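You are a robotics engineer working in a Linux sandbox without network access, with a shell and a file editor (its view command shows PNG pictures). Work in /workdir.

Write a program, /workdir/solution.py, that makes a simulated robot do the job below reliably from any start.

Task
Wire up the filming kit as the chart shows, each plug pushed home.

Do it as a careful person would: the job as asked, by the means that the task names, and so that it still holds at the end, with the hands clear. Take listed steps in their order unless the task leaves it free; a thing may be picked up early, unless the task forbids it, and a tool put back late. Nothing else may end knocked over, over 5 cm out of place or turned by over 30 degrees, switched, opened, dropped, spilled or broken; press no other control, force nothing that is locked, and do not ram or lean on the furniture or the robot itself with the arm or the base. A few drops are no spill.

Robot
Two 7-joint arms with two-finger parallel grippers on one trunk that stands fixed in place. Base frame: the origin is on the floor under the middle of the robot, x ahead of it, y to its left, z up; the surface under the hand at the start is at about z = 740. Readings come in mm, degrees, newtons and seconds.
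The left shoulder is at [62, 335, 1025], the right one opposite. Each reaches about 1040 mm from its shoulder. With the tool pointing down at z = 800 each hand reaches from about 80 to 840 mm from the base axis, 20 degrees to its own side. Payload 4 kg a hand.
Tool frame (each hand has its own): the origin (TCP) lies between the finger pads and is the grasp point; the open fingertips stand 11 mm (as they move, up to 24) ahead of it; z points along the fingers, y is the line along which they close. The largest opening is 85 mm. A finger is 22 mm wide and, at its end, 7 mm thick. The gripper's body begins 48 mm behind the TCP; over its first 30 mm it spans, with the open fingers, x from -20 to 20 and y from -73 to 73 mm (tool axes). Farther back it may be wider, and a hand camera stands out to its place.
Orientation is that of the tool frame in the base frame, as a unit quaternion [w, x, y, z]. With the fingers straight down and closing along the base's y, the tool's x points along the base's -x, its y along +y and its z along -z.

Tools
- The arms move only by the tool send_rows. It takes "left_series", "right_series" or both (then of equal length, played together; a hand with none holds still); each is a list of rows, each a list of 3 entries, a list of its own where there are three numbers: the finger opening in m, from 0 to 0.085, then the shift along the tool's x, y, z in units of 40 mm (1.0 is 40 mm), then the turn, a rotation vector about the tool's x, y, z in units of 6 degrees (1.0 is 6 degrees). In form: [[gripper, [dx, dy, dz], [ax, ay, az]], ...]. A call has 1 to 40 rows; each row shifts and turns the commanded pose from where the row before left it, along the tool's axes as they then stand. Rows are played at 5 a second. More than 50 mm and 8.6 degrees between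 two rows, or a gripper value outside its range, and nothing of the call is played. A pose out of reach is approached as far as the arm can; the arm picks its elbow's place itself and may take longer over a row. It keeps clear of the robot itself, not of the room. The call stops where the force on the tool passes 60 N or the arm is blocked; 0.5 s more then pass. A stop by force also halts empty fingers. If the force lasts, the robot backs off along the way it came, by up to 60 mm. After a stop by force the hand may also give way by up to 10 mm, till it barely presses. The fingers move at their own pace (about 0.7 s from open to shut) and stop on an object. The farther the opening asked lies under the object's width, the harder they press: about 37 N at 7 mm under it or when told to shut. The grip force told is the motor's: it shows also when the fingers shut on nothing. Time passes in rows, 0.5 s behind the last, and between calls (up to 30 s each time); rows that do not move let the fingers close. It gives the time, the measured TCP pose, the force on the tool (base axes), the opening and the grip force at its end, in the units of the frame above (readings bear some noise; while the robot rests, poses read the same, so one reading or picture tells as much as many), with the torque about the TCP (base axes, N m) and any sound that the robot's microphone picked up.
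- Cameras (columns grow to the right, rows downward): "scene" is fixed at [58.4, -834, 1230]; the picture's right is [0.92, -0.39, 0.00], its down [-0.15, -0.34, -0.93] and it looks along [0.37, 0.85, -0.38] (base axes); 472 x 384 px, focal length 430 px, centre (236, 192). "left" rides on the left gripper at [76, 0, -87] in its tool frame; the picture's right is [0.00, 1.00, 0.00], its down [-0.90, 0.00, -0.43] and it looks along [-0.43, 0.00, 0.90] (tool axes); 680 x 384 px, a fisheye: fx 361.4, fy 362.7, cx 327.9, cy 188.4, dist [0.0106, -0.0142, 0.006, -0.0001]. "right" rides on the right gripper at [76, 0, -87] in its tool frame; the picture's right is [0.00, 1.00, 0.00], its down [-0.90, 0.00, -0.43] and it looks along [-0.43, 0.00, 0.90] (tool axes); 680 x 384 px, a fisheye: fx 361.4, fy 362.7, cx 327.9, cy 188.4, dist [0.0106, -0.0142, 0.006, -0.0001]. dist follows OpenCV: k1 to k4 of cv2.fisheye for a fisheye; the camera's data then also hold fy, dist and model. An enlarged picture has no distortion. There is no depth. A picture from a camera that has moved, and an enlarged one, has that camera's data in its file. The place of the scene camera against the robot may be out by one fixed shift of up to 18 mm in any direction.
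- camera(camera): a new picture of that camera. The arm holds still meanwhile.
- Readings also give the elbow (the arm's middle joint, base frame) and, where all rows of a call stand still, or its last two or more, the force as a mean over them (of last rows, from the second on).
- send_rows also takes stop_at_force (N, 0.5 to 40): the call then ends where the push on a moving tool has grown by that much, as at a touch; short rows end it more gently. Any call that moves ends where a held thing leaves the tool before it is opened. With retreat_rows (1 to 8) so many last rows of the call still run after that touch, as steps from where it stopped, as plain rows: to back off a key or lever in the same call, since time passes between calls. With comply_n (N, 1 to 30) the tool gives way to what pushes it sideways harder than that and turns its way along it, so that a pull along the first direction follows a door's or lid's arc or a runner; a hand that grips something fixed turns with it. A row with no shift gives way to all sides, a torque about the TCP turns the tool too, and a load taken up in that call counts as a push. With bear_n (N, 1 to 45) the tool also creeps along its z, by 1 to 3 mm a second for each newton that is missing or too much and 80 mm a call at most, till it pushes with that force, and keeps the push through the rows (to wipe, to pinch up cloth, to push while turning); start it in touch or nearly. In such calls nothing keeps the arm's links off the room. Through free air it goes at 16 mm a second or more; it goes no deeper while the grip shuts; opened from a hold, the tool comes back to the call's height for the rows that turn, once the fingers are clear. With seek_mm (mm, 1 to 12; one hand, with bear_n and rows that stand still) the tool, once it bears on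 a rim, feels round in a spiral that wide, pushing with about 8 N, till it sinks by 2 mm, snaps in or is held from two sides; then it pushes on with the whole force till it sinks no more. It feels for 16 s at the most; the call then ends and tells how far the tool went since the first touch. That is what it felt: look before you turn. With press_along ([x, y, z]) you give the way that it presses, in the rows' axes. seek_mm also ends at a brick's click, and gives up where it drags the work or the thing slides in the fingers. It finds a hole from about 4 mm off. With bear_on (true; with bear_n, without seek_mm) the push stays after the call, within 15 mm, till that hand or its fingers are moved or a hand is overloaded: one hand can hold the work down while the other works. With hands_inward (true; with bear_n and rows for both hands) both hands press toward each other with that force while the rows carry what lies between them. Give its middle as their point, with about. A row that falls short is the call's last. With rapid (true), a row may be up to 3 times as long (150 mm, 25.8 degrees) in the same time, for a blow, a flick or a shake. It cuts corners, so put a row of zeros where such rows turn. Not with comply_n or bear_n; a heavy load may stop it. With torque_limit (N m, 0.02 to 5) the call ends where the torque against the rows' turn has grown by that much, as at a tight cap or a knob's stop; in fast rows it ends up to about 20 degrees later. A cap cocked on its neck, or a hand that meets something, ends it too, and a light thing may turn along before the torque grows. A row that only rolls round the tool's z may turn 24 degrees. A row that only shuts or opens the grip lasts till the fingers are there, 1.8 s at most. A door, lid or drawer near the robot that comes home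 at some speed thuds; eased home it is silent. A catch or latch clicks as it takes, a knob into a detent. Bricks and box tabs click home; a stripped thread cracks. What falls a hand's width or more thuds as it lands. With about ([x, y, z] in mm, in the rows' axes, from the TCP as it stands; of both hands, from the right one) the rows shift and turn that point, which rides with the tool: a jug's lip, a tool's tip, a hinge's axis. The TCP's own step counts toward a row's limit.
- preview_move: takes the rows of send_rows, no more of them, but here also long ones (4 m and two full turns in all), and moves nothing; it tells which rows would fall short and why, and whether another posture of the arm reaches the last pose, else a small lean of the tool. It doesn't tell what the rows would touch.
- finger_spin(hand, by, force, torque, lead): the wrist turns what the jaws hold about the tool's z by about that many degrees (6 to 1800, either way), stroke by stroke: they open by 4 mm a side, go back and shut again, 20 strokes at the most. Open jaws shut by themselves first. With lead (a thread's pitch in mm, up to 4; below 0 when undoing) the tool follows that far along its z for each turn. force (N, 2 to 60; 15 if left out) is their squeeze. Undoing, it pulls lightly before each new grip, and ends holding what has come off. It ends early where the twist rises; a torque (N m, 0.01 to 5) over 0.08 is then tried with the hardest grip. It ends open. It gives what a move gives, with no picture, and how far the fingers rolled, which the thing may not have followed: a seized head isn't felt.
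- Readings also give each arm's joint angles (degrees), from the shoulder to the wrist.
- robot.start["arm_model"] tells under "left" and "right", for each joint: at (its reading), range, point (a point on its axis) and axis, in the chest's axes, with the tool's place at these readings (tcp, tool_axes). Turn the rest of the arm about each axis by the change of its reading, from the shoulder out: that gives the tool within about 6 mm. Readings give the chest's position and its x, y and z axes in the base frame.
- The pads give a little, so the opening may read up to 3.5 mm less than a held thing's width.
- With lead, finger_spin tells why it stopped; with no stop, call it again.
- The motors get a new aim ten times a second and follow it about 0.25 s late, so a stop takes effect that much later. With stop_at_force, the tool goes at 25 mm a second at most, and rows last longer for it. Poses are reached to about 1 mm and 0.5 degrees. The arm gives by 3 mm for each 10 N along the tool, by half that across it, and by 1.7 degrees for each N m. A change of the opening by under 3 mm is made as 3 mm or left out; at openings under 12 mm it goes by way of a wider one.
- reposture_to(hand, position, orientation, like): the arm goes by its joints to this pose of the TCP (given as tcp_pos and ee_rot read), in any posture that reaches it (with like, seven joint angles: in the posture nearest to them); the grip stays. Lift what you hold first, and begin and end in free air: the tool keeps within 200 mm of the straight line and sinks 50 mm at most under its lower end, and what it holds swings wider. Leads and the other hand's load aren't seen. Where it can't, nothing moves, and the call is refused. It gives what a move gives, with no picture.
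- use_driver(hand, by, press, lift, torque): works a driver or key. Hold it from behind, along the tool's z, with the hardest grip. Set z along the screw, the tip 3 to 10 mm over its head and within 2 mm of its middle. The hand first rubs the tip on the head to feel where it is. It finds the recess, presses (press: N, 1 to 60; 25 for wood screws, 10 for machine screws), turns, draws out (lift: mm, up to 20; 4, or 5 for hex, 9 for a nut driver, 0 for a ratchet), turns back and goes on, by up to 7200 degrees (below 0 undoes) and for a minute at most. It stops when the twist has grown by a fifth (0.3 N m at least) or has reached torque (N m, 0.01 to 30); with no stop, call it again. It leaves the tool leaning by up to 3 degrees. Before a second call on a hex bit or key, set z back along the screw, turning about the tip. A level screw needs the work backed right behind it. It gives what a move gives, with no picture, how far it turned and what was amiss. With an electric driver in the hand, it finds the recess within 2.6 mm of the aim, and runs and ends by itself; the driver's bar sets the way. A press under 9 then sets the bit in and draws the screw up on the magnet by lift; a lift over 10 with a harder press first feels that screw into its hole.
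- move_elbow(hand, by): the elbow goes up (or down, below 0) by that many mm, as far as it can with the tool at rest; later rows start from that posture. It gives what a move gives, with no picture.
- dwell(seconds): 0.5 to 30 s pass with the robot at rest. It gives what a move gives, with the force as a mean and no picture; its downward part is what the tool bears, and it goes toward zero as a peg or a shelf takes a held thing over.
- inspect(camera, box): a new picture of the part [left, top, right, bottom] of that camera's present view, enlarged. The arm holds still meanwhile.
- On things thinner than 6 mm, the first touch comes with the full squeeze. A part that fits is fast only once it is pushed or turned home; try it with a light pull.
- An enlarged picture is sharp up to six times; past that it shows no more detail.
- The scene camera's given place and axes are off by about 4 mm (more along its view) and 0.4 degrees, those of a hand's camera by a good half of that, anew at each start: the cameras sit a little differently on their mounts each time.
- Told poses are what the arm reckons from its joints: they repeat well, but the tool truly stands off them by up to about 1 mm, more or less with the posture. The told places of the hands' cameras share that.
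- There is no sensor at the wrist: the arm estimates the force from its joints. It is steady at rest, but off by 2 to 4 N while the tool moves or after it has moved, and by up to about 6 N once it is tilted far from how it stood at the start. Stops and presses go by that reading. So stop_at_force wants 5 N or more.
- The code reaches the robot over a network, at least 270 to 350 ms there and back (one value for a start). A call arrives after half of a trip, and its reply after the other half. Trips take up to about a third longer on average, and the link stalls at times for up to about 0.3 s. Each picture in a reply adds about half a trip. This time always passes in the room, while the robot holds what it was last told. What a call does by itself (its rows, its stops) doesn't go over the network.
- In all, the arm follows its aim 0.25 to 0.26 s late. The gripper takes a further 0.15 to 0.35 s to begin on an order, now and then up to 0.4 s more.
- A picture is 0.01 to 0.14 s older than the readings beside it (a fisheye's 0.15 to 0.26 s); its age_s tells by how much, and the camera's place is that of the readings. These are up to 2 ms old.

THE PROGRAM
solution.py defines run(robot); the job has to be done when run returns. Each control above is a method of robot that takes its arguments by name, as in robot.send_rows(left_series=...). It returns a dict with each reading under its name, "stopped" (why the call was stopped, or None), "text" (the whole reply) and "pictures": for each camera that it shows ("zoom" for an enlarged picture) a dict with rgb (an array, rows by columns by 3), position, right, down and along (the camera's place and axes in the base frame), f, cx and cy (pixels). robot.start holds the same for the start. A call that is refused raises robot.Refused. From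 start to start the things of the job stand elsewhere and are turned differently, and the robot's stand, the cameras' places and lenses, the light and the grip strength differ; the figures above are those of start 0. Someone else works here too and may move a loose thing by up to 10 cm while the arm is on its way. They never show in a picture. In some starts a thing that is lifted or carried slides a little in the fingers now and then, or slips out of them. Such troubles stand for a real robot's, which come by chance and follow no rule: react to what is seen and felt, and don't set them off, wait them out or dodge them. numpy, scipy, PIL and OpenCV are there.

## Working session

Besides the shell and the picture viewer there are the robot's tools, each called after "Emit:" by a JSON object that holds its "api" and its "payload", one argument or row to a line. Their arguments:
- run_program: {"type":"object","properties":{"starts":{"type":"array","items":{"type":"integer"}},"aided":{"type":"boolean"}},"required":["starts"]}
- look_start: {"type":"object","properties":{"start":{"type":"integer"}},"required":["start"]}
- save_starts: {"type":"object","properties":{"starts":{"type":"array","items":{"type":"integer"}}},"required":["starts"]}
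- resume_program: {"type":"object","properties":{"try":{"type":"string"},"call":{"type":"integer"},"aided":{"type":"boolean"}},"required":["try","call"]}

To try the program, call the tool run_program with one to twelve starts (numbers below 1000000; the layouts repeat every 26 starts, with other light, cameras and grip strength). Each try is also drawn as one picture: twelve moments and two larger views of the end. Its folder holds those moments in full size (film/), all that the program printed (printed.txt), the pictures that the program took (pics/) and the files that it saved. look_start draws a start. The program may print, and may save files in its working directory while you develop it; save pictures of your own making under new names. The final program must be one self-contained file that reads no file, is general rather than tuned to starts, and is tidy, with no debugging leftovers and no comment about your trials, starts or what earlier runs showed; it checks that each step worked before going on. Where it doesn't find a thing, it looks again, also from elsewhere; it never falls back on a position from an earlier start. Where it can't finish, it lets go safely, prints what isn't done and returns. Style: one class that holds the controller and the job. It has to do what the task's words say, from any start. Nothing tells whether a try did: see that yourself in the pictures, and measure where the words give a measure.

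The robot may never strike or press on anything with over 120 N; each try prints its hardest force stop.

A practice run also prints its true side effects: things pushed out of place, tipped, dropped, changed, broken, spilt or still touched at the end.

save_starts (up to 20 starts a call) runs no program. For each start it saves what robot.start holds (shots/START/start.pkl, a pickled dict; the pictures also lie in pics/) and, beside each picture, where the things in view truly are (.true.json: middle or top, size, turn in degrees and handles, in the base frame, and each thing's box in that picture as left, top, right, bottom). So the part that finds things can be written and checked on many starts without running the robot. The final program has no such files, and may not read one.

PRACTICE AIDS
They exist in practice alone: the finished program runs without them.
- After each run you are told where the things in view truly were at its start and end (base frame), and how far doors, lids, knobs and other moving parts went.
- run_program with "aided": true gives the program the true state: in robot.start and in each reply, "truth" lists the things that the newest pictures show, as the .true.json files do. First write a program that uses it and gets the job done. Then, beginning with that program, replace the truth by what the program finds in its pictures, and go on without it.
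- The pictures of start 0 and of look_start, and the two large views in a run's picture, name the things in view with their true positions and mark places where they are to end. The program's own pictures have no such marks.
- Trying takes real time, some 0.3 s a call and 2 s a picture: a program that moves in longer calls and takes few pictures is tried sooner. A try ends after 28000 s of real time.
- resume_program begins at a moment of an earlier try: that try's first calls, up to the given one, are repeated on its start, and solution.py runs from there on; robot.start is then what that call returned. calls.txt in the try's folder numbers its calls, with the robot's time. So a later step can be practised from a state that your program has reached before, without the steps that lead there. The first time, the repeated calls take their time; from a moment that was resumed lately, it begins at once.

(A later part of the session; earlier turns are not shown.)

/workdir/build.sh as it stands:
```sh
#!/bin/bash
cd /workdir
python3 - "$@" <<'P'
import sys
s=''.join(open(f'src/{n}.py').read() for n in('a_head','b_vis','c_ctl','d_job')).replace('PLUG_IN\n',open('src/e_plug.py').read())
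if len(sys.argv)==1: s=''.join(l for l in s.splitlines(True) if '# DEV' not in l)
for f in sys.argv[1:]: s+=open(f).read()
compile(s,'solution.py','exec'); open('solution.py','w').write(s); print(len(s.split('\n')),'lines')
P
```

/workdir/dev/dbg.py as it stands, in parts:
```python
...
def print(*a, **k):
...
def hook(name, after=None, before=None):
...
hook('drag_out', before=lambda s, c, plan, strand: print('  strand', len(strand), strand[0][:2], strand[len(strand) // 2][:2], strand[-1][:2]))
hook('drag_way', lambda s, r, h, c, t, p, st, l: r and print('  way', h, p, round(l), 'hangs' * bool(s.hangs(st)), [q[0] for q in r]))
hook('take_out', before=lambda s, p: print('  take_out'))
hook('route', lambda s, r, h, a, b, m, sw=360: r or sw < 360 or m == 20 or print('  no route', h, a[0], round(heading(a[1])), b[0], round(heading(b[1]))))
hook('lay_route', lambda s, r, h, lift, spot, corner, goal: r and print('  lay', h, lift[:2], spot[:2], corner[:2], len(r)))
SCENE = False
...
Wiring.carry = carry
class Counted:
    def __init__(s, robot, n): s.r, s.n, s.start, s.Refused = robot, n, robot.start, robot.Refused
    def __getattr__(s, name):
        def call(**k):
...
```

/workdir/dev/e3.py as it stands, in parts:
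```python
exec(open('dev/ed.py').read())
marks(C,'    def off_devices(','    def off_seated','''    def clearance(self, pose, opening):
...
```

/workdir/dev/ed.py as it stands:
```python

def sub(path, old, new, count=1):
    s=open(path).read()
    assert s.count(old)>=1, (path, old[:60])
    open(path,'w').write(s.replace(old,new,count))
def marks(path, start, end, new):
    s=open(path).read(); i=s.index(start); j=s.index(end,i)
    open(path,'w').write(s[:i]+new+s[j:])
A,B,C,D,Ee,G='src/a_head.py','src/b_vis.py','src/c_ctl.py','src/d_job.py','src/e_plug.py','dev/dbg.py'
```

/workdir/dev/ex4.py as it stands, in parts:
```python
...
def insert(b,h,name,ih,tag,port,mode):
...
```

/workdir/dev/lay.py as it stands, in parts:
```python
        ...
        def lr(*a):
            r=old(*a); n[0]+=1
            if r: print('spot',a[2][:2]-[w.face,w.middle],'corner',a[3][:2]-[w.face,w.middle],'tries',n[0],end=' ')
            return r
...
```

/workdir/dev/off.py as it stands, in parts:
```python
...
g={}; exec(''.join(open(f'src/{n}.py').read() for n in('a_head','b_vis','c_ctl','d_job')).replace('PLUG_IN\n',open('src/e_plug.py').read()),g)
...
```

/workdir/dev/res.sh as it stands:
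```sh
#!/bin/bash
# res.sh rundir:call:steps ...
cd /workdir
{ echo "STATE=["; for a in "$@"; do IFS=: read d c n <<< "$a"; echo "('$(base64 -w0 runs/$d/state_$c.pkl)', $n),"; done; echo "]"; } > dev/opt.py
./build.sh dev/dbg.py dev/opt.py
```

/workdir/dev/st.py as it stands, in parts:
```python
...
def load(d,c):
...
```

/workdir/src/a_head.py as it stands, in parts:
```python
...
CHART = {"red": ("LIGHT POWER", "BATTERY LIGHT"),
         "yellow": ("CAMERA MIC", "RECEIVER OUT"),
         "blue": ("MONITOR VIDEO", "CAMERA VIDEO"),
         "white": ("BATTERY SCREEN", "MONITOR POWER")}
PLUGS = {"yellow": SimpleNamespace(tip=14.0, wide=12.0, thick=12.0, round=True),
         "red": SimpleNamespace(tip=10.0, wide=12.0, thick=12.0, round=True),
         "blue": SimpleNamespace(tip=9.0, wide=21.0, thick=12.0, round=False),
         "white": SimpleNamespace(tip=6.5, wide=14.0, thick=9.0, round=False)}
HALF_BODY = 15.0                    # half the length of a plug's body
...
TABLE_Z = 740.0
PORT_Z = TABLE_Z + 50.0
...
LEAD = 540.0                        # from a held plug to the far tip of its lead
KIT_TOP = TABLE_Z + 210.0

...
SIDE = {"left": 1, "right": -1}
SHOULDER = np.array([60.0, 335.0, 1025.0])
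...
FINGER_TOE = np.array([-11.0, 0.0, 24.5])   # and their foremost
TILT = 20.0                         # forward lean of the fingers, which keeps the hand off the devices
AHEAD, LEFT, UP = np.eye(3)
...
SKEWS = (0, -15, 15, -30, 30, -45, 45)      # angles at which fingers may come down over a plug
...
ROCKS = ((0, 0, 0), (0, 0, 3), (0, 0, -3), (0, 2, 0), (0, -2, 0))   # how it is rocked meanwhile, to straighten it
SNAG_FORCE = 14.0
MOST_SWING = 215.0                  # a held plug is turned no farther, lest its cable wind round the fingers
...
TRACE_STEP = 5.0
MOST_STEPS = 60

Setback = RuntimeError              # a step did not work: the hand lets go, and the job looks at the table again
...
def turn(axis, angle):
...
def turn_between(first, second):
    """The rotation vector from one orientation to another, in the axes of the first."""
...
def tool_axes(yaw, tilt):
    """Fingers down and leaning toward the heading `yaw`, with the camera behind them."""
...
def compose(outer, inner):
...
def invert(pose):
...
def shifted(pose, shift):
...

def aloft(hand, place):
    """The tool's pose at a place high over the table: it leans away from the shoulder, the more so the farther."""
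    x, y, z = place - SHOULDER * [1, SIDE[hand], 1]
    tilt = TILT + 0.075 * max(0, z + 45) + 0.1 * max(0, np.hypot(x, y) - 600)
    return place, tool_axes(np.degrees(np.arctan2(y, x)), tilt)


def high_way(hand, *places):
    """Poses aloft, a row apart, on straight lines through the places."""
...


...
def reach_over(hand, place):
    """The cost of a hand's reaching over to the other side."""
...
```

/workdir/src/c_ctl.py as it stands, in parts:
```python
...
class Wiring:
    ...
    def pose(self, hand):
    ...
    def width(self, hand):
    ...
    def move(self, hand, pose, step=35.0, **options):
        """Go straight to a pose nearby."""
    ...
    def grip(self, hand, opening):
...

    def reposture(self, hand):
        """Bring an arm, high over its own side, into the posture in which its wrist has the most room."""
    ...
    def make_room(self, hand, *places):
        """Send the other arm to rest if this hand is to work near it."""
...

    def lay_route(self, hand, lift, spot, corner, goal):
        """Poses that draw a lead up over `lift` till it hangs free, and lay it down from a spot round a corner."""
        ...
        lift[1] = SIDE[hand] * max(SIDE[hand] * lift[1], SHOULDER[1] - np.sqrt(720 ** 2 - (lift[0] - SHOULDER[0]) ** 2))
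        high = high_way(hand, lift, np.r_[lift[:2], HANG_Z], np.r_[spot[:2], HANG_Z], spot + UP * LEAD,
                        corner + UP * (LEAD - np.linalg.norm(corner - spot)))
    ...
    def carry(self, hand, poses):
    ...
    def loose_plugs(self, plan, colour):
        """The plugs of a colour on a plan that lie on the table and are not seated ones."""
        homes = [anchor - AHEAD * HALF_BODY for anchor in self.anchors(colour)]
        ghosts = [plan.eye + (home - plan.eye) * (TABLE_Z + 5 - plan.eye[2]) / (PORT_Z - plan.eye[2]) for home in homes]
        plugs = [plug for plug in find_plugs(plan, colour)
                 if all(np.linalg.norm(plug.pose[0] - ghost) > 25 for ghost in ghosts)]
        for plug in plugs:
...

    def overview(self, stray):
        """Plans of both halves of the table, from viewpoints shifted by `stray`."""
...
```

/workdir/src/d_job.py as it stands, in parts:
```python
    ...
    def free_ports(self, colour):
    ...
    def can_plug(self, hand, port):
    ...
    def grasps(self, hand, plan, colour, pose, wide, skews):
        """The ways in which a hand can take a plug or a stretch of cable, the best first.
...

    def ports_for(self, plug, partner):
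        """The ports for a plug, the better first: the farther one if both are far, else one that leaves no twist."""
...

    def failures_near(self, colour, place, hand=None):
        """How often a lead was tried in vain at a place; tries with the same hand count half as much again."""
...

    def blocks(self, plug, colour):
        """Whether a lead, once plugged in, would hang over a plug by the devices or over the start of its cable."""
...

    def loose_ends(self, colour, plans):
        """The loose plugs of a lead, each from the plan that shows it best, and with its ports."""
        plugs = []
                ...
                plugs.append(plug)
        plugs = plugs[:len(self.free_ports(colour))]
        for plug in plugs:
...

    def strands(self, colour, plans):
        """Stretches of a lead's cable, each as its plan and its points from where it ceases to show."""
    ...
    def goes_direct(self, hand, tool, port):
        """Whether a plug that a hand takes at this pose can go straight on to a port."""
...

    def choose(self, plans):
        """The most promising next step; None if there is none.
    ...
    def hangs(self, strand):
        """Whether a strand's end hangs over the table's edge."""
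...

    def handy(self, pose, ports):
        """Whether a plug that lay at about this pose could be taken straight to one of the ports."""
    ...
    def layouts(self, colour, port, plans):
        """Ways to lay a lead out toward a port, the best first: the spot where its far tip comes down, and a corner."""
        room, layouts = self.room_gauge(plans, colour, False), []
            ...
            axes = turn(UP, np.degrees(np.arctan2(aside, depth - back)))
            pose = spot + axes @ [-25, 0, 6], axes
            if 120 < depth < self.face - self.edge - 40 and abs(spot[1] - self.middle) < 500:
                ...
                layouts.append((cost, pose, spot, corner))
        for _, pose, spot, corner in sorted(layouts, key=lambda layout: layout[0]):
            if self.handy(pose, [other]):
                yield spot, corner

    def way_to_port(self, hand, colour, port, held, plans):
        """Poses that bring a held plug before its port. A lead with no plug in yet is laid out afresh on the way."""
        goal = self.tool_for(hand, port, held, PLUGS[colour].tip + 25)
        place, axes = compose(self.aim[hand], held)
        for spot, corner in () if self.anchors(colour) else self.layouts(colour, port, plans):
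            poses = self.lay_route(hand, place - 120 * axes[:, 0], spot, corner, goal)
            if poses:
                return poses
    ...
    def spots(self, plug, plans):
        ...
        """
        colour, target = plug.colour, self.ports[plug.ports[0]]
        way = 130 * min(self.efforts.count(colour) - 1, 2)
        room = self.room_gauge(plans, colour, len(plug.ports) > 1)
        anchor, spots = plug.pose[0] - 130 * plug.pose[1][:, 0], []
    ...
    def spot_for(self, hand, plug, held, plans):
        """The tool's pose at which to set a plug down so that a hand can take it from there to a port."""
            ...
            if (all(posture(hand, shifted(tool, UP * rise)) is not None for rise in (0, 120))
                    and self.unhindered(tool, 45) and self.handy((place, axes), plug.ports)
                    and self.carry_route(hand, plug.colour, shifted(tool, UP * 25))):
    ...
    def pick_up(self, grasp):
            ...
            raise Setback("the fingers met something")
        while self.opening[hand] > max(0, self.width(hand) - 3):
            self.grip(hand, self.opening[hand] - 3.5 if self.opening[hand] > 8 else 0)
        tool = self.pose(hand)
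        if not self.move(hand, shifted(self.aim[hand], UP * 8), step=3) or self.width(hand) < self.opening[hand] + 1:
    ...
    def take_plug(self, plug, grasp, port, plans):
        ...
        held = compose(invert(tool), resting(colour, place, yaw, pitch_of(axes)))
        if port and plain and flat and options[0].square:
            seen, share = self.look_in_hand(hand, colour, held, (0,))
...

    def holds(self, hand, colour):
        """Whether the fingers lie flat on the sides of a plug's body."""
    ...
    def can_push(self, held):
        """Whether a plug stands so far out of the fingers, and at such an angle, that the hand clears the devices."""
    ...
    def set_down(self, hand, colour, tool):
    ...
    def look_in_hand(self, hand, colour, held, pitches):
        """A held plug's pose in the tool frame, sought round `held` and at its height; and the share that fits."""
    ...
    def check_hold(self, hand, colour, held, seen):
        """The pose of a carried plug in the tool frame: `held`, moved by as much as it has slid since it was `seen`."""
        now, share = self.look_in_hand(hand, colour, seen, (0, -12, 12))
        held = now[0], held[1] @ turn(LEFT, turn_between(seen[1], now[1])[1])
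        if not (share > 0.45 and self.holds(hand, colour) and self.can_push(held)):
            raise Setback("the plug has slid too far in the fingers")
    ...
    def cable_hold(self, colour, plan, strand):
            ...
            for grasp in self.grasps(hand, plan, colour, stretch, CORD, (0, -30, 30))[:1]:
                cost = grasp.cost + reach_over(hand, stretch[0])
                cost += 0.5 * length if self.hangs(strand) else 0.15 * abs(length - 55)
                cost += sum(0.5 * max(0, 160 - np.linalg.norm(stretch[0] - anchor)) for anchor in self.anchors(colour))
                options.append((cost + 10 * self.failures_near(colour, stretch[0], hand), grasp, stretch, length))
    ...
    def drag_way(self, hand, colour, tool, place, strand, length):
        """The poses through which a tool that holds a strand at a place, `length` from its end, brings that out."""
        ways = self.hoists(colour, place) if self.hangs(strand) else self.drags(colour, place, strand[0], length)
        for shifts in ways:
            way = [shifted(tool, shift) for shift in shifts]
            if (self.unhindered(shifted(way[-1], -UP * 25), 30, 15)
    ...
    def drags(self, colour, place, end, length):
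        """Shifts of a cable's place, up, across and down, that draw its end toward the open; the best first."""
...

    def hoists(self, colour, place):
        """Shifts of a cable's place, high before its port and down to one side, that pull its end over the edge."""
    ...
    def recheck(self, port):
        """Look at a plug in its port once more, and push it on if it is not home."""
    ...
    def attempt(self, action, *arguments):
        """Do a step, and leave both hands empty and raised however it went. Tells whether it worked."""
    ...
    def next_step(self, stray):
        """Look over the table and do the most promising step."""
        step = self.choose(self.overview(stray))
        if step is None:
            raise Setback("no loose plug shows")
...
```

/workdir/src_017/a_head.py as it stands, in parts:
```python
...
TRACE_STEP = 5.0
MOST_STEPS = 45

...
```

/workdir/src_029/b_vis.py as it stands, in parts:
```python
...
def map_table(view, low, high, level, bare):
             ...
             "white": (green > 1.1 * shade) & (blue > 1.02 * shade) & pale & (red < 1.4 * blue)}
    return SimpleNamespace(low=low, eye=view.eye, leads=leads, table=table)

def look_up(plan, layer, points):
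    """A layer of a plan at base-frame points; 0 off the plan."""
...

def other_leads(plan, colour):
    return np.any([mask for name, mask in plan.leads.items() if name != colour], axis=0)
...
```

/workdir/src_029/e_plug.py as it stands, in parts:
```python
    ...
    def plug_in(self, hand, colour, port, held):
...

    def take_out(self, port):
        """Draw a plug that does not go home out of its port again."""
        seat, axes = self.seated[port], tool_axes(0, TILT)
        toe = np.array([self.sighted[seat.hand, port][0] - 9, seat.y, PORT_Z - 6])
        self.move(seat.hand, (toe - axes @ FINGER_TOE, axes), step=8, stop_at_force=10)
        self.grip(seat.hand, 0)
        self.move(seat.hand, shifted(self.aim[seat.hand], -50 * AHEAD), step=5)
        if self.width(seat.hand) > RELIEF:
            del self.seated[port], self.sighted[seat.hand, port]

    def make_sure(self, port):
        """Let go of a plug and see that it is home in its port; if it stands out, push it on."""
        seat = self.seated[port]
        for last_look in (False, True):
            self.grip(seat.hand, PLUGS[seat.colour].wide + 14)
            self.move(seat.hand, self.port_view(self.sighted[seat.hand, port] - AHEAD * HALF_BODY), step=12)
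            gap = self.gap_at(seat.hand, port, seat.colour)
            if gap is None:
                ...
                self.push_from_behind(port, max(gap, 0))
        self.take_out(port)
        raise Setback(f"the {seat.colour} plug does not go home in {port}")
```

```bash
cd /workdir && cat > /tmp/e2.py <<'E'
exec(open('dev/ed.py').read())
sub(A,'KIT_TOP = ','TRAIL = 45.0                        # how far behind the fingers a lead hangs down\nKIT_TOP = ')
sub(A,'MOST_STEPS = 60','MOST_STEPS = 45')
sub(A,'SNAG_FORCE = ','MOST_OVER = 230.0                   # a raised hand goes no farther over to the other side\nSNAG_FORCE = ')
marks(A,'def aloft(','def high_way','''def aloft(hand, place):
    """The tool's pose that lets a lead hang down from a place: it leans away from the shoulder, as the wrist needs."""
    x, y, z = place - SHOULDER * [1, SIDE[hand], 1]
    yaw, tilt = np.degrees(np.arctan2(y, x)), TILT + 0.075 * max(0, z + 45) + 0.1 * max(0, np.hypot(x, y) - 550)
    return place + turn(UP, yaw)[:, 0] * TRAIL, tool_axes(yaw, tilt)


''')
sub(B,'def other_leads(','''def ghost(plan, points):
    """Where points at the height of the ports show on a plan of the table."""
    return plan.eye + (points - plan.eye) * (plan.level - plan.eye[2]) / (PORT_Z - plan.eye[2])


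def best_plan(plans, place):
    return min(plans, key=lambda plan: abs(plan.eye[1] - place[1]))


def other_leads(''')
sub(B,'SimpleNamespace(low=low, eye','SimpleNamespace(low=low, level=level, eye')
marks(C,'        homes = [anchor','        plugs = [plug for plug in find_plugs','''        homes = [ghost(plan, anchor - AHEAD * HALF_BODY) for anchor in self.anchors(colour)]
''')
sub(C,'if all(np.linalg.norm(plug.pose[0] - ghost) > 25 for ghost in ghosts)]','if all(np.linalg.norm(plug.pose[0] - home) > 25 for home in homes)]')
sub(C,'    def overview(','''    def shows_seated(self, port, plans):
        """Whether the plans show the colour of a port's plug just before that port."""
        plan = best_plan(plans, self.ports[port])
        points = self.ports[port] + np.array(list(product(range(-42, -25, 2), range(-10, 11, 2), (0,))))
        return look_up(plan, plan.leads[self.seated[port].colour], ghost(plan, points)).mean() > 0.15

    def overview(''')
marks(C,'    def lay_route(','        high = high_way(','''    def lay_route(self, hand, spot, corner, goal):
        """Poses that draw a lead up till it hangs free, and lay it down from a spot round a corner; or None."""
        start, side = self.aim[hand], SIDE[hand]
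        if side * spot[1] < -MOST_OVER:
            return None
        lift = np.array([self.face - 170, side * max(side * start[0][1], -MOST_OVER), TABLE_Z + 260])
''')
marks(D,'    def ports_for(','    def failures_near','')
marks(D,'    def blocks(','    def loose_ends','')
sub(D,'''each from the plan that shows it best, and with its ports."""''','''each from the plan that shows it best."""''')
marks(D,'        plugs = plugs[:len(self.free_ports(colour))]','    def strands','''        return plugs[:len(self.free_ports(colour))]

''')
marks(D,'    def choose(','    def handy(','''    def port_costs(self, colour, plans):
        """The free ports of a lead, each with how awkwardly the lead would lie if that port came next."""
        if self.anchors(colour):
            return dict.fromkeys(self.free_ports(colour), 0.0)
        return {port: 0.3 * next((cost for cost, _, _ in self.layouts(colour, port, plans)), 100.0)
                for port in CHART[colour]}

    def choose(self, plans):
        """The most promising next step; None if there is none.

        The leads go in the order of the chart, but one that gives trouble waits for the next, which may lie on it.
        """
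        def offer(cost, place, hand, action, *arguments):
            cost += 130 * rank + 25 * self.failures_near(colour, place, hand) + 30 * efforts
            steps.append(SimpleNamespace(cost=cost, mark=(colour, place, hand), action=action, arguments=arguments))

        steps = []
        for rank, colour in enumerate(CHART):
            ports, efforts, anchors = self.port_costs(colour, plans), self.efforts.count(colour), self.anchors(colour)
            plugs = self.loose_ends(colour, plans)
            for plug, hand in product(plugs, SIDE):
                place = plug.pose[0]
                for grasp in self.grasps(hand, plug.plan, colour, plug.pose, PLUGS[colour].wide, SKEWS)[:1]:
                    cost = grasp.cost + 100 * max(0, 0.85 - plug.score) + reach_over(hand, place)
                    offer(cost + 35 + min(ports.values()), place, hand, self.take_plug, plug, grasp, None, plans)
                    for port in ports if grasp.square else ():
                        if self.goes_direct(hand, grasp.tool, port) if anchors else self.can_plug(hand, port):
                            offer(cost + ports[port] + reach_over(hand, self.ports[port]), place, hand,
                                  self.take_plug, plug, grasp, port, plans)
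            for plug in plugs:
                offer(90 + 40 * len(anchors), plug.pose[0], None, self.drag_plug, plug, plans)
            if len(plugs) < len(ports):
                known = [plug.pose[0] for plug in plugs] + anchors
                for plan, strand in self.strands(colour, plans):
                    if all(np.linalg.norm((strand[0] - end)[:2]) > 55 for end in known):
                        offer(120 + 40 * len(anchors) - 0.2 * len(strand), strand[0], None,
                              self.drag_out, colour, plan, strand)
            if len(anchors) == 1:
                offer(90 - 25 * efforts, anchors[0], None, self.lay_again, colour, plans)
        return min(steps, key=lambda step: step.cost, default=None)

    def room_gauge(self, plans, colour, own):
        """A function that tells how far a plug at a pose would lie from other leads, and from its `own` if asked."""
        def room(place, axes):
            plan = best_plan(plans, place)
            return look_up(plan, clearances[id(plan)], place + np.outer((-25, -8, 8, 25), axes[:, 0])).min()

        clearances = {id(plan): cv2.distanceTransform(np.uint8(~(other_leads(plan, colour) | plan.leads[colour] & own)),
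                                                      cv2.DIST_L2, 3) for plan in plans}
        return room

''')
sub(D,'''the best first: the spot where its far tip comes down, and a corner."""''','''the best first: cost, the spot where its far tip lands, a corner."""''')
sub(D,'''        for _, pose, spot, corner in sorted(layouts''','''        for cost, pose, spot, corner in sorted(layouts''')
sub(D,'yield spot, corner','yield cost, spot, corner')
marks(D,'        place, axes = compose(self.aim[hand], held)\n        for spot','            if poses:','''        for _, spot, corner in () if self.anchors(colour) else self.layouts(colour, port, plans):
            poses = self.lay_route(hand, spot, corner, goal)
''')
sub(D,'colour, target = plug.colour, self.ports[plug.ports[0]]','colour, target = plug.colour, self.ports[self.free_ports(plug.colour)[0]]')
sub(D,'len(plug.ports) > 1)','not self.anchors(colour))')
sub(D,'self.handy((place, axes), plug.ports)','self.handy((place, axes), self.free_ports(plug.colour))')
marks(D,'        if port and plain and flat','    def holds','''        if not (port and plain and flat and options[0].square and self.bring_in(hand, colour, port, held, plans)):
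            self.failures.append((colour, plug.pose[0], hand))
            self.set_down(hand, colour, self.spot_for(hand, plug, held, plans))

    def bring_in(self, hand, colour, port, held, plans):
        """Carry a held plug to a port and plug it in. Tells False, and stays, if it can't as the plug is held."""
        seen, share = self.look_in_hand(hand, colour, held, (0,))
        held = seen[0], held[1]
        poses = share > 0.5 and self.can_push(held) and self.way_to_port(hand, colour, port, held, plans)
        if poses:
            self.make_room(hand, *(pose[0] for pose in poses))
            self.carry(hand, poses)
            self.plug_in(hand, colour, port, self.check_hold(hand, colour, held, seen))
        return bool(poses)

    def lay_again(self, colour, plans):
        """Unplug a lead whose other end can't be had, lay it out afresh and plug it in again."""
        port = next(port for port in CHART[colour] if port in self.seated)
        hand = self.seated[port].hand
        self.failures.append((colour, self.ports[port], None))
        self.recheck(port)
        if not self.bring_in(hand, colour, port, self.take_out(port), plans):
            raise Setback("the plug came out askew")

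''')
sub(D,'''        held = now[0], held[1] @ turn(LEFT, turn_between(seen[1], now[1])[1])
''','''        pitch, askew = turn_between(seen[1], now[1])[1], turn_between(held[1], now[1])[2]
        held = now[0], held[1] @ turn(LEFT, pitch) @ turn(UP, askew * (abs(askew) > 2.5))
''')
sub(D,'''moved by as much as it has slid since it was `seen`."""''','''moved by as much as it has slid since it was `seen`."""''')
sub(D,'''                cost = grasp.cost + reach_over(hand, stretch[0])
                cost += 0.5 * length if self.hangs(strand) else 0.15 * abs(length - 55)
''','''                cost = grasp.cost + reach_over(hand, stretch[0]) + 0.15 * abs(length - 55)
''')
sub(D,'''        ways = self.hoists(colour, place) if self.hangs(strand) else self.drags(colour, place, strand[0], length)
        for shifts in ways:
''','''        for shifts in self.drags(colour, place, strand[0], length):
''')
marks(D,'    def hoists(','PLUG_IN','')
sub(D,'''        step = self.choose(self.overview(stray))
''','''        plans = self.overview(stray)
        for port in [port for port in self.seated if not self.shows_seated(port, plans)]:
            self.attempt(self.recheck, port)
        step = self.choose(plans)
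''')
marks(Ee,'    def take_out(','    def make_sure','''    def take_out(self, port):
        """Take a plug by its body and draw it out of its port. Gives its pose in the tool frame."""
        seat, axes = self.seated[port], tool_axes(0, TILT)
        hand, plate = seat.hand, self.sighted[seat.hand, port]
        toe = np.array([plate[0] - 7, seat.y, PORT_Z - 2])
        self.move(hand, (toe - axes @ FINGER_TOE, axes), step=8, stop_at_force=10)
        self.close_on(hand)
        self.grip(hand, 0)
        held = compose(invert(self.pose(hand)), (plate - AHEAD * HALF_BODY, np.eye(3)))
        self.move(hand, shifted(self.aim[hand], -45 * AHEAD), step=4)
        if not self.holds(hand, seat.colour):
            self.grip(hand, PLUGS[seat.colour].wide + 14)
            raise Setback(f"the fingers slid off the plug in {port}")
        del self.seated[port]
        return held

''')
sub(Ee,'''        self.take_out(port)
        raise''','''        self.take_out(port)
        del self.sighted[seat.hand, port]
        raise''')
sub(D,'''        while self.opening[hand] > max(0, self.width(hand) - 3):
            self.grip(hand, self.opening[hand] - 3.5 if self.opening[hand] > 8 else 0)
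''','''        self.close_on(hand)
''')
sub(C,'    def reposture(','''    def close_on(self, hand):
        """Close the fingers in small steps, till they hold something lightly."""
        while self.opening[hand] > max(0, self.width(hand) - 3):
            self.grip(hand, self.opening[hand] - 3.5 if self.opening[hand] > 8 else 0)

    def reposture(''')
sub(G,"lambda s, r, h, lift, spot, corner, goal: r and print('  lay', h, lift[:2], spot[:2]","lambda s, r, h, spot, corner, goal: r and print('  lay', h, spot[:2]")
sub(G," 'hangs' * bool(s.hangs(st)),","")
sub(G,"class Counted:","hook('shows_seated', lambda s, r, p, plans: r or print('  NOT SHOWN', p))\nclass Counted:")
E
python3 /tmp/e2.py && cat > dev/seat.py <<'E'
import sys; sys.path.insert(0,'dev')
from st import *
from itertools import product
vals={}
for d in sys.argv[1:]:
    for c in re.findall(r'STEP z\d+ c(\d+)',open(f'runs/{d}/log.txt').read()):
        w,plans=load(d,int(c))
        for col,ps in g['CHART'].items():
          for port in ps:
            plan=g['best_plan'](plans,w.ports[port]); points=w.ports[port]+np.array(list(product(range(-42,-25,2),range(-10,11,2),(0,))))
            v=g['look_up'](plan,plan.leads[col],g['ghost'](plan,points)).mean(); vals.setdefault((col,port in w.seated),[]).append(v)
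            if port in w.seated and v<0.22: print(d[4:],c,port,round(float(v),2),end='; ')
print()
for k,v in vals.items(): print(k,len(v),np.percentile(v,(0,5,50,95,100))*100)
E
python3 dev/seat.py $(ls runs | grep 029_) | cut -c1-1500
```

```text
start28 434 MONITOR POWER 0.0; start28 460 MONITOR POWER 0.0; start29 797 MONITOR POWER 0.09; start29 822 MONITOR POWER 0.1; start29 854 MONITOR POWER 0.0; start29 898 MONITOR POWER 0.0; start29 919 MONITOR POWER 0.0; start29 943 MONITOR POWER 0.0; start29 974 MONITOR POWER 0.02; start29 998 MONITOR POWER 0.0; start29 1041 MONITOR POWER 0.0; start29 1064 MONITOR POWER 0.0; start29 1093 MONITOR POWER 0.0; start29 1116 MONITOR POWER 0.0; start29 1144 MONITOR POWER 0.0; start30 670 MONITOR POWER 0.02; start30 693 MONITOR POWER 0.0; start30 735 MONITOR POWER 0.0; start30 742 MONITOR POWER 0.0; start30 749 MONITOR POWER 0.0; start30 757 MONITOR POWER 0.0; start30 764 MONITOR POWER 0.01; start30 771 MONITOR POWER 0.0; start30 779 MONITOR POWER 0.0; start30 787 MONITOR POWER 0.0; start30 794 MONITOR POWER 0.0; start30 802 MONITOR POWER 0.0; start30 809 MONITOR POWER 0.0; start30 817 MONITOR POWER 0.0; start30 824 MONITOR POWER 0.01; start30 831 MONITOR POWER 0.0; start30 838 MONITOR POWER 0.0; start30 845 MONITOR POWER 0.0; start30 853 MONITOR POWER 0.0; start30 860 MONITOR POWER 0.0; start30 880 MONITOR POWER 0.0; 
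('red', False) 111 [0. 0. 0. 0. 0.]
('yellow', False) 236 [ 0.  0.  0.  8. 39.]
('blue', False) 256 [0. 0. 0. 0. 1.]
('white', False) 390 [ 0.  0.  0. 25. 28.]
('red', True) 423 [29. 34. 44. 54. 58.]
('yellow', True) 298 [42. 43. 48. 52. 56.]
('blue', True) 278 [39. 53. 67. 79. 84.]
('white', True) 144 [ 0.  0. 33. 56. 56.]
```

```bash
cd /workdir && sed -i "s/a\[2\]\[:2\]-\[w.face,w.middle\],'corner',a\[3\]/a[1][:2]-[w.face,w.middle],'corner',a[2]/" dev/lay.py && python3 dev/lay.py $(ls runs | grep 029_ | sed 's/$/:6/') 029_start30:104:277:598 029_start31:194:338:427 029_start32:314 029_start35:172:293:384 | cut -c1-150; python3 dev/st.py 029_start32:357 029_start30:76:97 029_start31:244:266 029_start33:214:237 029_start29:81:148:176 029_start39:6 | cut -c1-220
```

```text
029_start28 6 red right BATTERY LIGHT 597 -21 spot [-190.  -86.] corner [-219.  234.] tries 2 61 [2] 0.0
029_start29 6 red left LIGHT POWER 500 -124 spot [-170.   48.] corner [-217.  368.] tries 1 67 [1] 0.2
029_start30 6 red left BATTERY LIGHT 502 -74 spot [-150.  495.] corner [-258.  235.] tries 1 80 [1] 0.1
029_start31 6 red right BATTERY LIGHT 545 29 spot [-170. -105.] corner [-199.  235.] tries 2 60 [2] 0.0
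029_start32 6 red right BATTERY LIGHT 500 -23 spot [-210. -105.] corner [-200.  235.] tries 1 58 [1] 0.0
029_start33 6 red left LIGHT POWER 502 -23 spot [-170.  -36.] corner [-139.  364.] tries 1 69 [1] 0.2
029_start34 6 red left LIGHT POWER 500 -122 spot [-170.   31.] corner [-199.  371.] tries 1 58 [1] 0.0
029_start35 6 red left LIGHT POWER 601 31 spot [-190.  -14.] corner [-159.  366.] tries 1 64 [1] 0.0
029_start36 6 red left BATTERY LIGHT 501 28 spot [-170. -122.] corner [-180.  238.] tries 1 70 [1] 0.0
029_start37 6 red left LIGHT POWER 599 -23 spot [-130.    5.] corner [-177.  365.] tries 1 58 [1] 0.0
029_start38 6 red left LIGHT POWER 500 77 spot [-170.  -11.] corner [-160.  369.] tries 1 69 [1] 0.1
029_start39 6 red left LIGHT POWER 499 -23 spot [-170.  -31.] corner [-139.  369.] tries 1 73 [1] 0.2
029_start31 194 yellow right RECEIVER OUT 545 29 spot [-170.  -46.] corner [-249. -326.] tries 1 47 [1] 0.0
029_start31 338 blue left CAMERA VIDEO 545 29 spot [-130.  222.] corner [-194. -118.] tries 1 57 [1] 0.0
029_start31 427 white left BATTERY SCREEN 545 29 spot [-170. -185.] corner [-180.  175.] tries 1 62 [1] 0.0
029_start32 314 white left MONITOR POWER 500 -23 spot [-190.  401.] corner [-200.   61.] tries 1 64 [1] 0.1
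029_start35 172 yellow right RECEIVER OUT 601 31 spot [-150.   11.] corner [-197. -329.] tries 1 60 [1] 0.0
029_start35 293 blue left MONITOR VIDEO 601 31 spot [-130.  332.] corner [-194.   -8.] tries 20 57 [20] 0.4
029_start35 384 white left BATTERY SCREEN 601 31 spot [-170. -204.] corner [-160.  176.] tries 1 61 [1] 0.0
029_start32 357 0.9 (480, 'lay_again', ('white', array([500.,  38., 790.]), None), '') 
029_start30 76 2.1 (90, 'lay_again', ('red', array([502., 295., 790.]), None), '') 
029_start30 97 2.2 (95, 'lay_again', ('red', array([502., 295., 790.]), None), '') 
029_start31 244 1.6 (220, 'lay_again', ('yellow', array([ 545., -138.,  790.]), None), '') 
029_start31 266 1.7 (225, 'lay_again', ('yellow', array([ 545., -138.,  790.]), None), '') 
029_start33 214 1.7 (220, 'lay_again', ('yellow', array([ 502., -189.,  790.]), None), '') 
029_start33 237 1.9 (199, 'take_plug', ('yellow', array([ 350., -222.,  746.]), 'right'), None) Traceback (most recent call last):
  File "/workdir/dev/st.py", line 37, in <module>
    for c in cs or re.findall(r'STEP z\d+ c(\d+)',open(f'runs/{d}/log.txt').read()): show(d,int(c))
                                                                                     ~~~~^^^^^^^^^^
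  File "/workdir/dev/st.py", line 21, in show
    tool=w.spot_for(h,plug,held,plans); p=g['compose'](tool,held); print('head',round(g['heading'](plug.pose[1])),'->',p[0],round(g['heading'](p[1])),'mid',round(w.middle),'port',round(w.ports[plug.ports[0]][1]),round(time.time()-t,1),end='')
                                                                                                                                                                                                 ^^^^^^^^^^
AttributeError: 'types.SimpleNamespace' object has no attribute 'ports'
```

```bash
cd /workdir && sed -i "s/,'port',round(w.ports\[plug.ports\[0\]\]\[1\])//" dev/st.py && python3 dev/st.py 029_start33:237 029_start29:81:148:176 | cut -c1-220; dev/res.sh 029_start30:76:2
```

```text
029_start33 237 1.8 (199, 'take_plug', ('yellow', array([ 350., -222.,  746.]), 'right'), None) head -82 -> [324.  27. 746.] 94 mid -23 1.9
029_start29 81 1.8 (90, 'lay_again', ('red', array([500., 243., 790.]), None), '') 
029_start29 148 1.9 (166, 'take_plug', ('yellow', array([305.,  50., 746.]), 'left'), 'CAMERA MIC') 
029_start29 176 1.9 (225, 'take_plug', ('yellow', array([300.,  52., 746.]), 'left'), 'CAMERA MIC') 
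1513 lines
```

Emit:
{"api": "resume_program", "payload": {
  "try": "029_start30",
  "call": 76
}}

```text
start 30: the program ran to its end; ended at 430 s after 89 calls; force stops 0; side effects: none; picture: runs/031_start30/film.png
truly, at the start (base frame, mm): red lead middle [227.0, -324.0, 743.0]; red plug middle [237.0, -186.0, 746.0], turned -17.0 degrees; red plug middle [295.0, -203.0, 746.0], turned -17.0 degrees; white lead middle [357.0, 116.0, 743.0]; white plug middle [322.0, -17.0, 744.0], turned 178.0 degrees; white plug middle [382.0, -19.0, 744.0], turned 178.0 degrees; blue lead middle [461.0, 173.0, 744.0]; blue plug middle [406.0, 61.0, 746.0], turned 149.0 degrees; blue plug middle [457.0, 30.0, 746.0], turned 149.0 degrees; yellow lead middle [434.0, -315.0, 743.0]; yellow plug middle [365.0, -200.0, 746.0], turned 28.0 degrees; yellow plug middle [418.0, -171.0, 746.0], turned 28.0 degrees; wiring chart middle [706.0, -120.0, 873.0], turned -72.0 degrees
truly, at the end (base frame, mm): red lead middle [356.0, 226.0, 774.0]; red plug middle [485.0, 165.0, 791.0], turned 88.0 degrees; red plug middle [485.0, 295.0, 790.0], turned -90.0 degrees; white lead middle [357.0, 116.0, 743.0]; white plug middle [322.0, -17.0, 744.0], turned 178.0 degrees; white plug middle [382.0, -19.0, 744.0], turned 178.0 degrees; blue lead middle [433.0, 66.0, 746.0]; blue plug middle [398.0, 17.0, 746.0], turned 166.0 degrees; blue plug middle [345.0, -96.0, 747.0], turned 141.0 degrees; yellow lead middle [434.0, -315.0, 743.0]; yellow plug middle [365.0, -200.0, 746.0], turned 28.0 degrees; yellow plug middle [418.0, -171.0, 746.0], turned 28.0 degrees
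430 Not done: no plug is home in CAMERA MIC, RECEIVER OUT, MONITOR VIDEO, CAMERA VIDEO, BATTERY SCREEN, MONITO
```

```bash
cd /workdir && grep -v push runs/031_start30/log.txt | cut -c1-200; sed -n '/def drag_plug/,/def drag_way/p' src/d_job.py | head -5; awk 'length>120' src/*.py
```

```text
204 resumed 204.2
211 STEP z15 c76 (90, 'lay_again', 'red', array([502.5, 294.6, 790. ]), None) edge 203.0
221   gap LIGHT POWER -1.57 z16 
221   take_out
236   inhand z17 w 11.9 [-6.2  0.4 20.3] d [ 0.9 -0.5  0. ] [ 0.1 -1.8  0. ] sh 0.81 [449.7 295.5 790.7] 
236   lay left [292.5  -5.4] [263.9 294.6] 56
305   inhand z18 w 11.9 [-6.7  0.7 20.5] d [ 0.6  0.3 -0. ] [-0.5 -0.8 -0. ] sh 0.83 [458.9 295.8 789.7] 
312    lined [-12.4   0.1   0.3] [ 0.   0.2 -0.5]
335   gap LIGHT POWER -0.89 z19 
344 STEP z21 c118 (4, 'take_plug', 'red', array([291.,  46., 746.]), 'left') edge 203.5
344   take left head -75 score 0.95 BATTERY LIGHT
353   port z22 [508.3 165.5 790. ] [5.8 3.8 0. ]
360   close z24 [287.8  54.4 746. ] [-75.8   0.    0. ] sh 0.83 
380   down w 11.6 yaw -76 tilt 20 open 26 cost 4 sq True [-0.6 -0.2  0.1]  [ -5.  57. -67. 140. -73. -41. -68.] 52
380   inhand z25 w 11.6 [-10.2   0.1  26.8] d [ 7.8 -0.5  0. ] [ 0.4 -5.1 -0. ] sh 0.94 [289.6  46.6 754. ] 
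393   inhand z26 w 11.6 [-12.5   0.7  27.6] d [ 2.5  0.6 -0.2] [-0.4 -0.5  0. ] sh 0.92 [460.5 165.2 789. ] 
400    lined [-12.8  -0.6  -0.4] [0.  0.4 0.4]
422   gap BATTERY LIGHT -0.77 z27 
430 Not done: no plug is home in CAMERA MIC, RECEIVER OUT, MONITOR VIDEO, CAMERA VIDEO, BATTERY SCREEN, MONITOR POWER.
    def drag_plug(self, plug, plans):
        """Find the cable of a plug that can't be taken as it lies, and draw the plug out by that."""
        colour, (place, axes) = plug.colour, plug.pose
        strands = [(plan, trace(plan, colour, place - 25 * axes[:, 0], heading(axes) + 180)) for plan in plans]
        if all(len(strand) < 30 for _, strand in strands):
```

```bash
cd /workdir && sed -i 's/pose = spot + axes @ \[-25, 0, 6\], axes/pose = spot + axes @ [-42, 0, 6], axes/' src/d_job.py && echo "MOST_STEPS=26" > dev/opt.py && ./build.sh dev/dbg.py dev/opt.py && rm -rf src_032 && cp -r src src_032
```

```text
1511 lines
```

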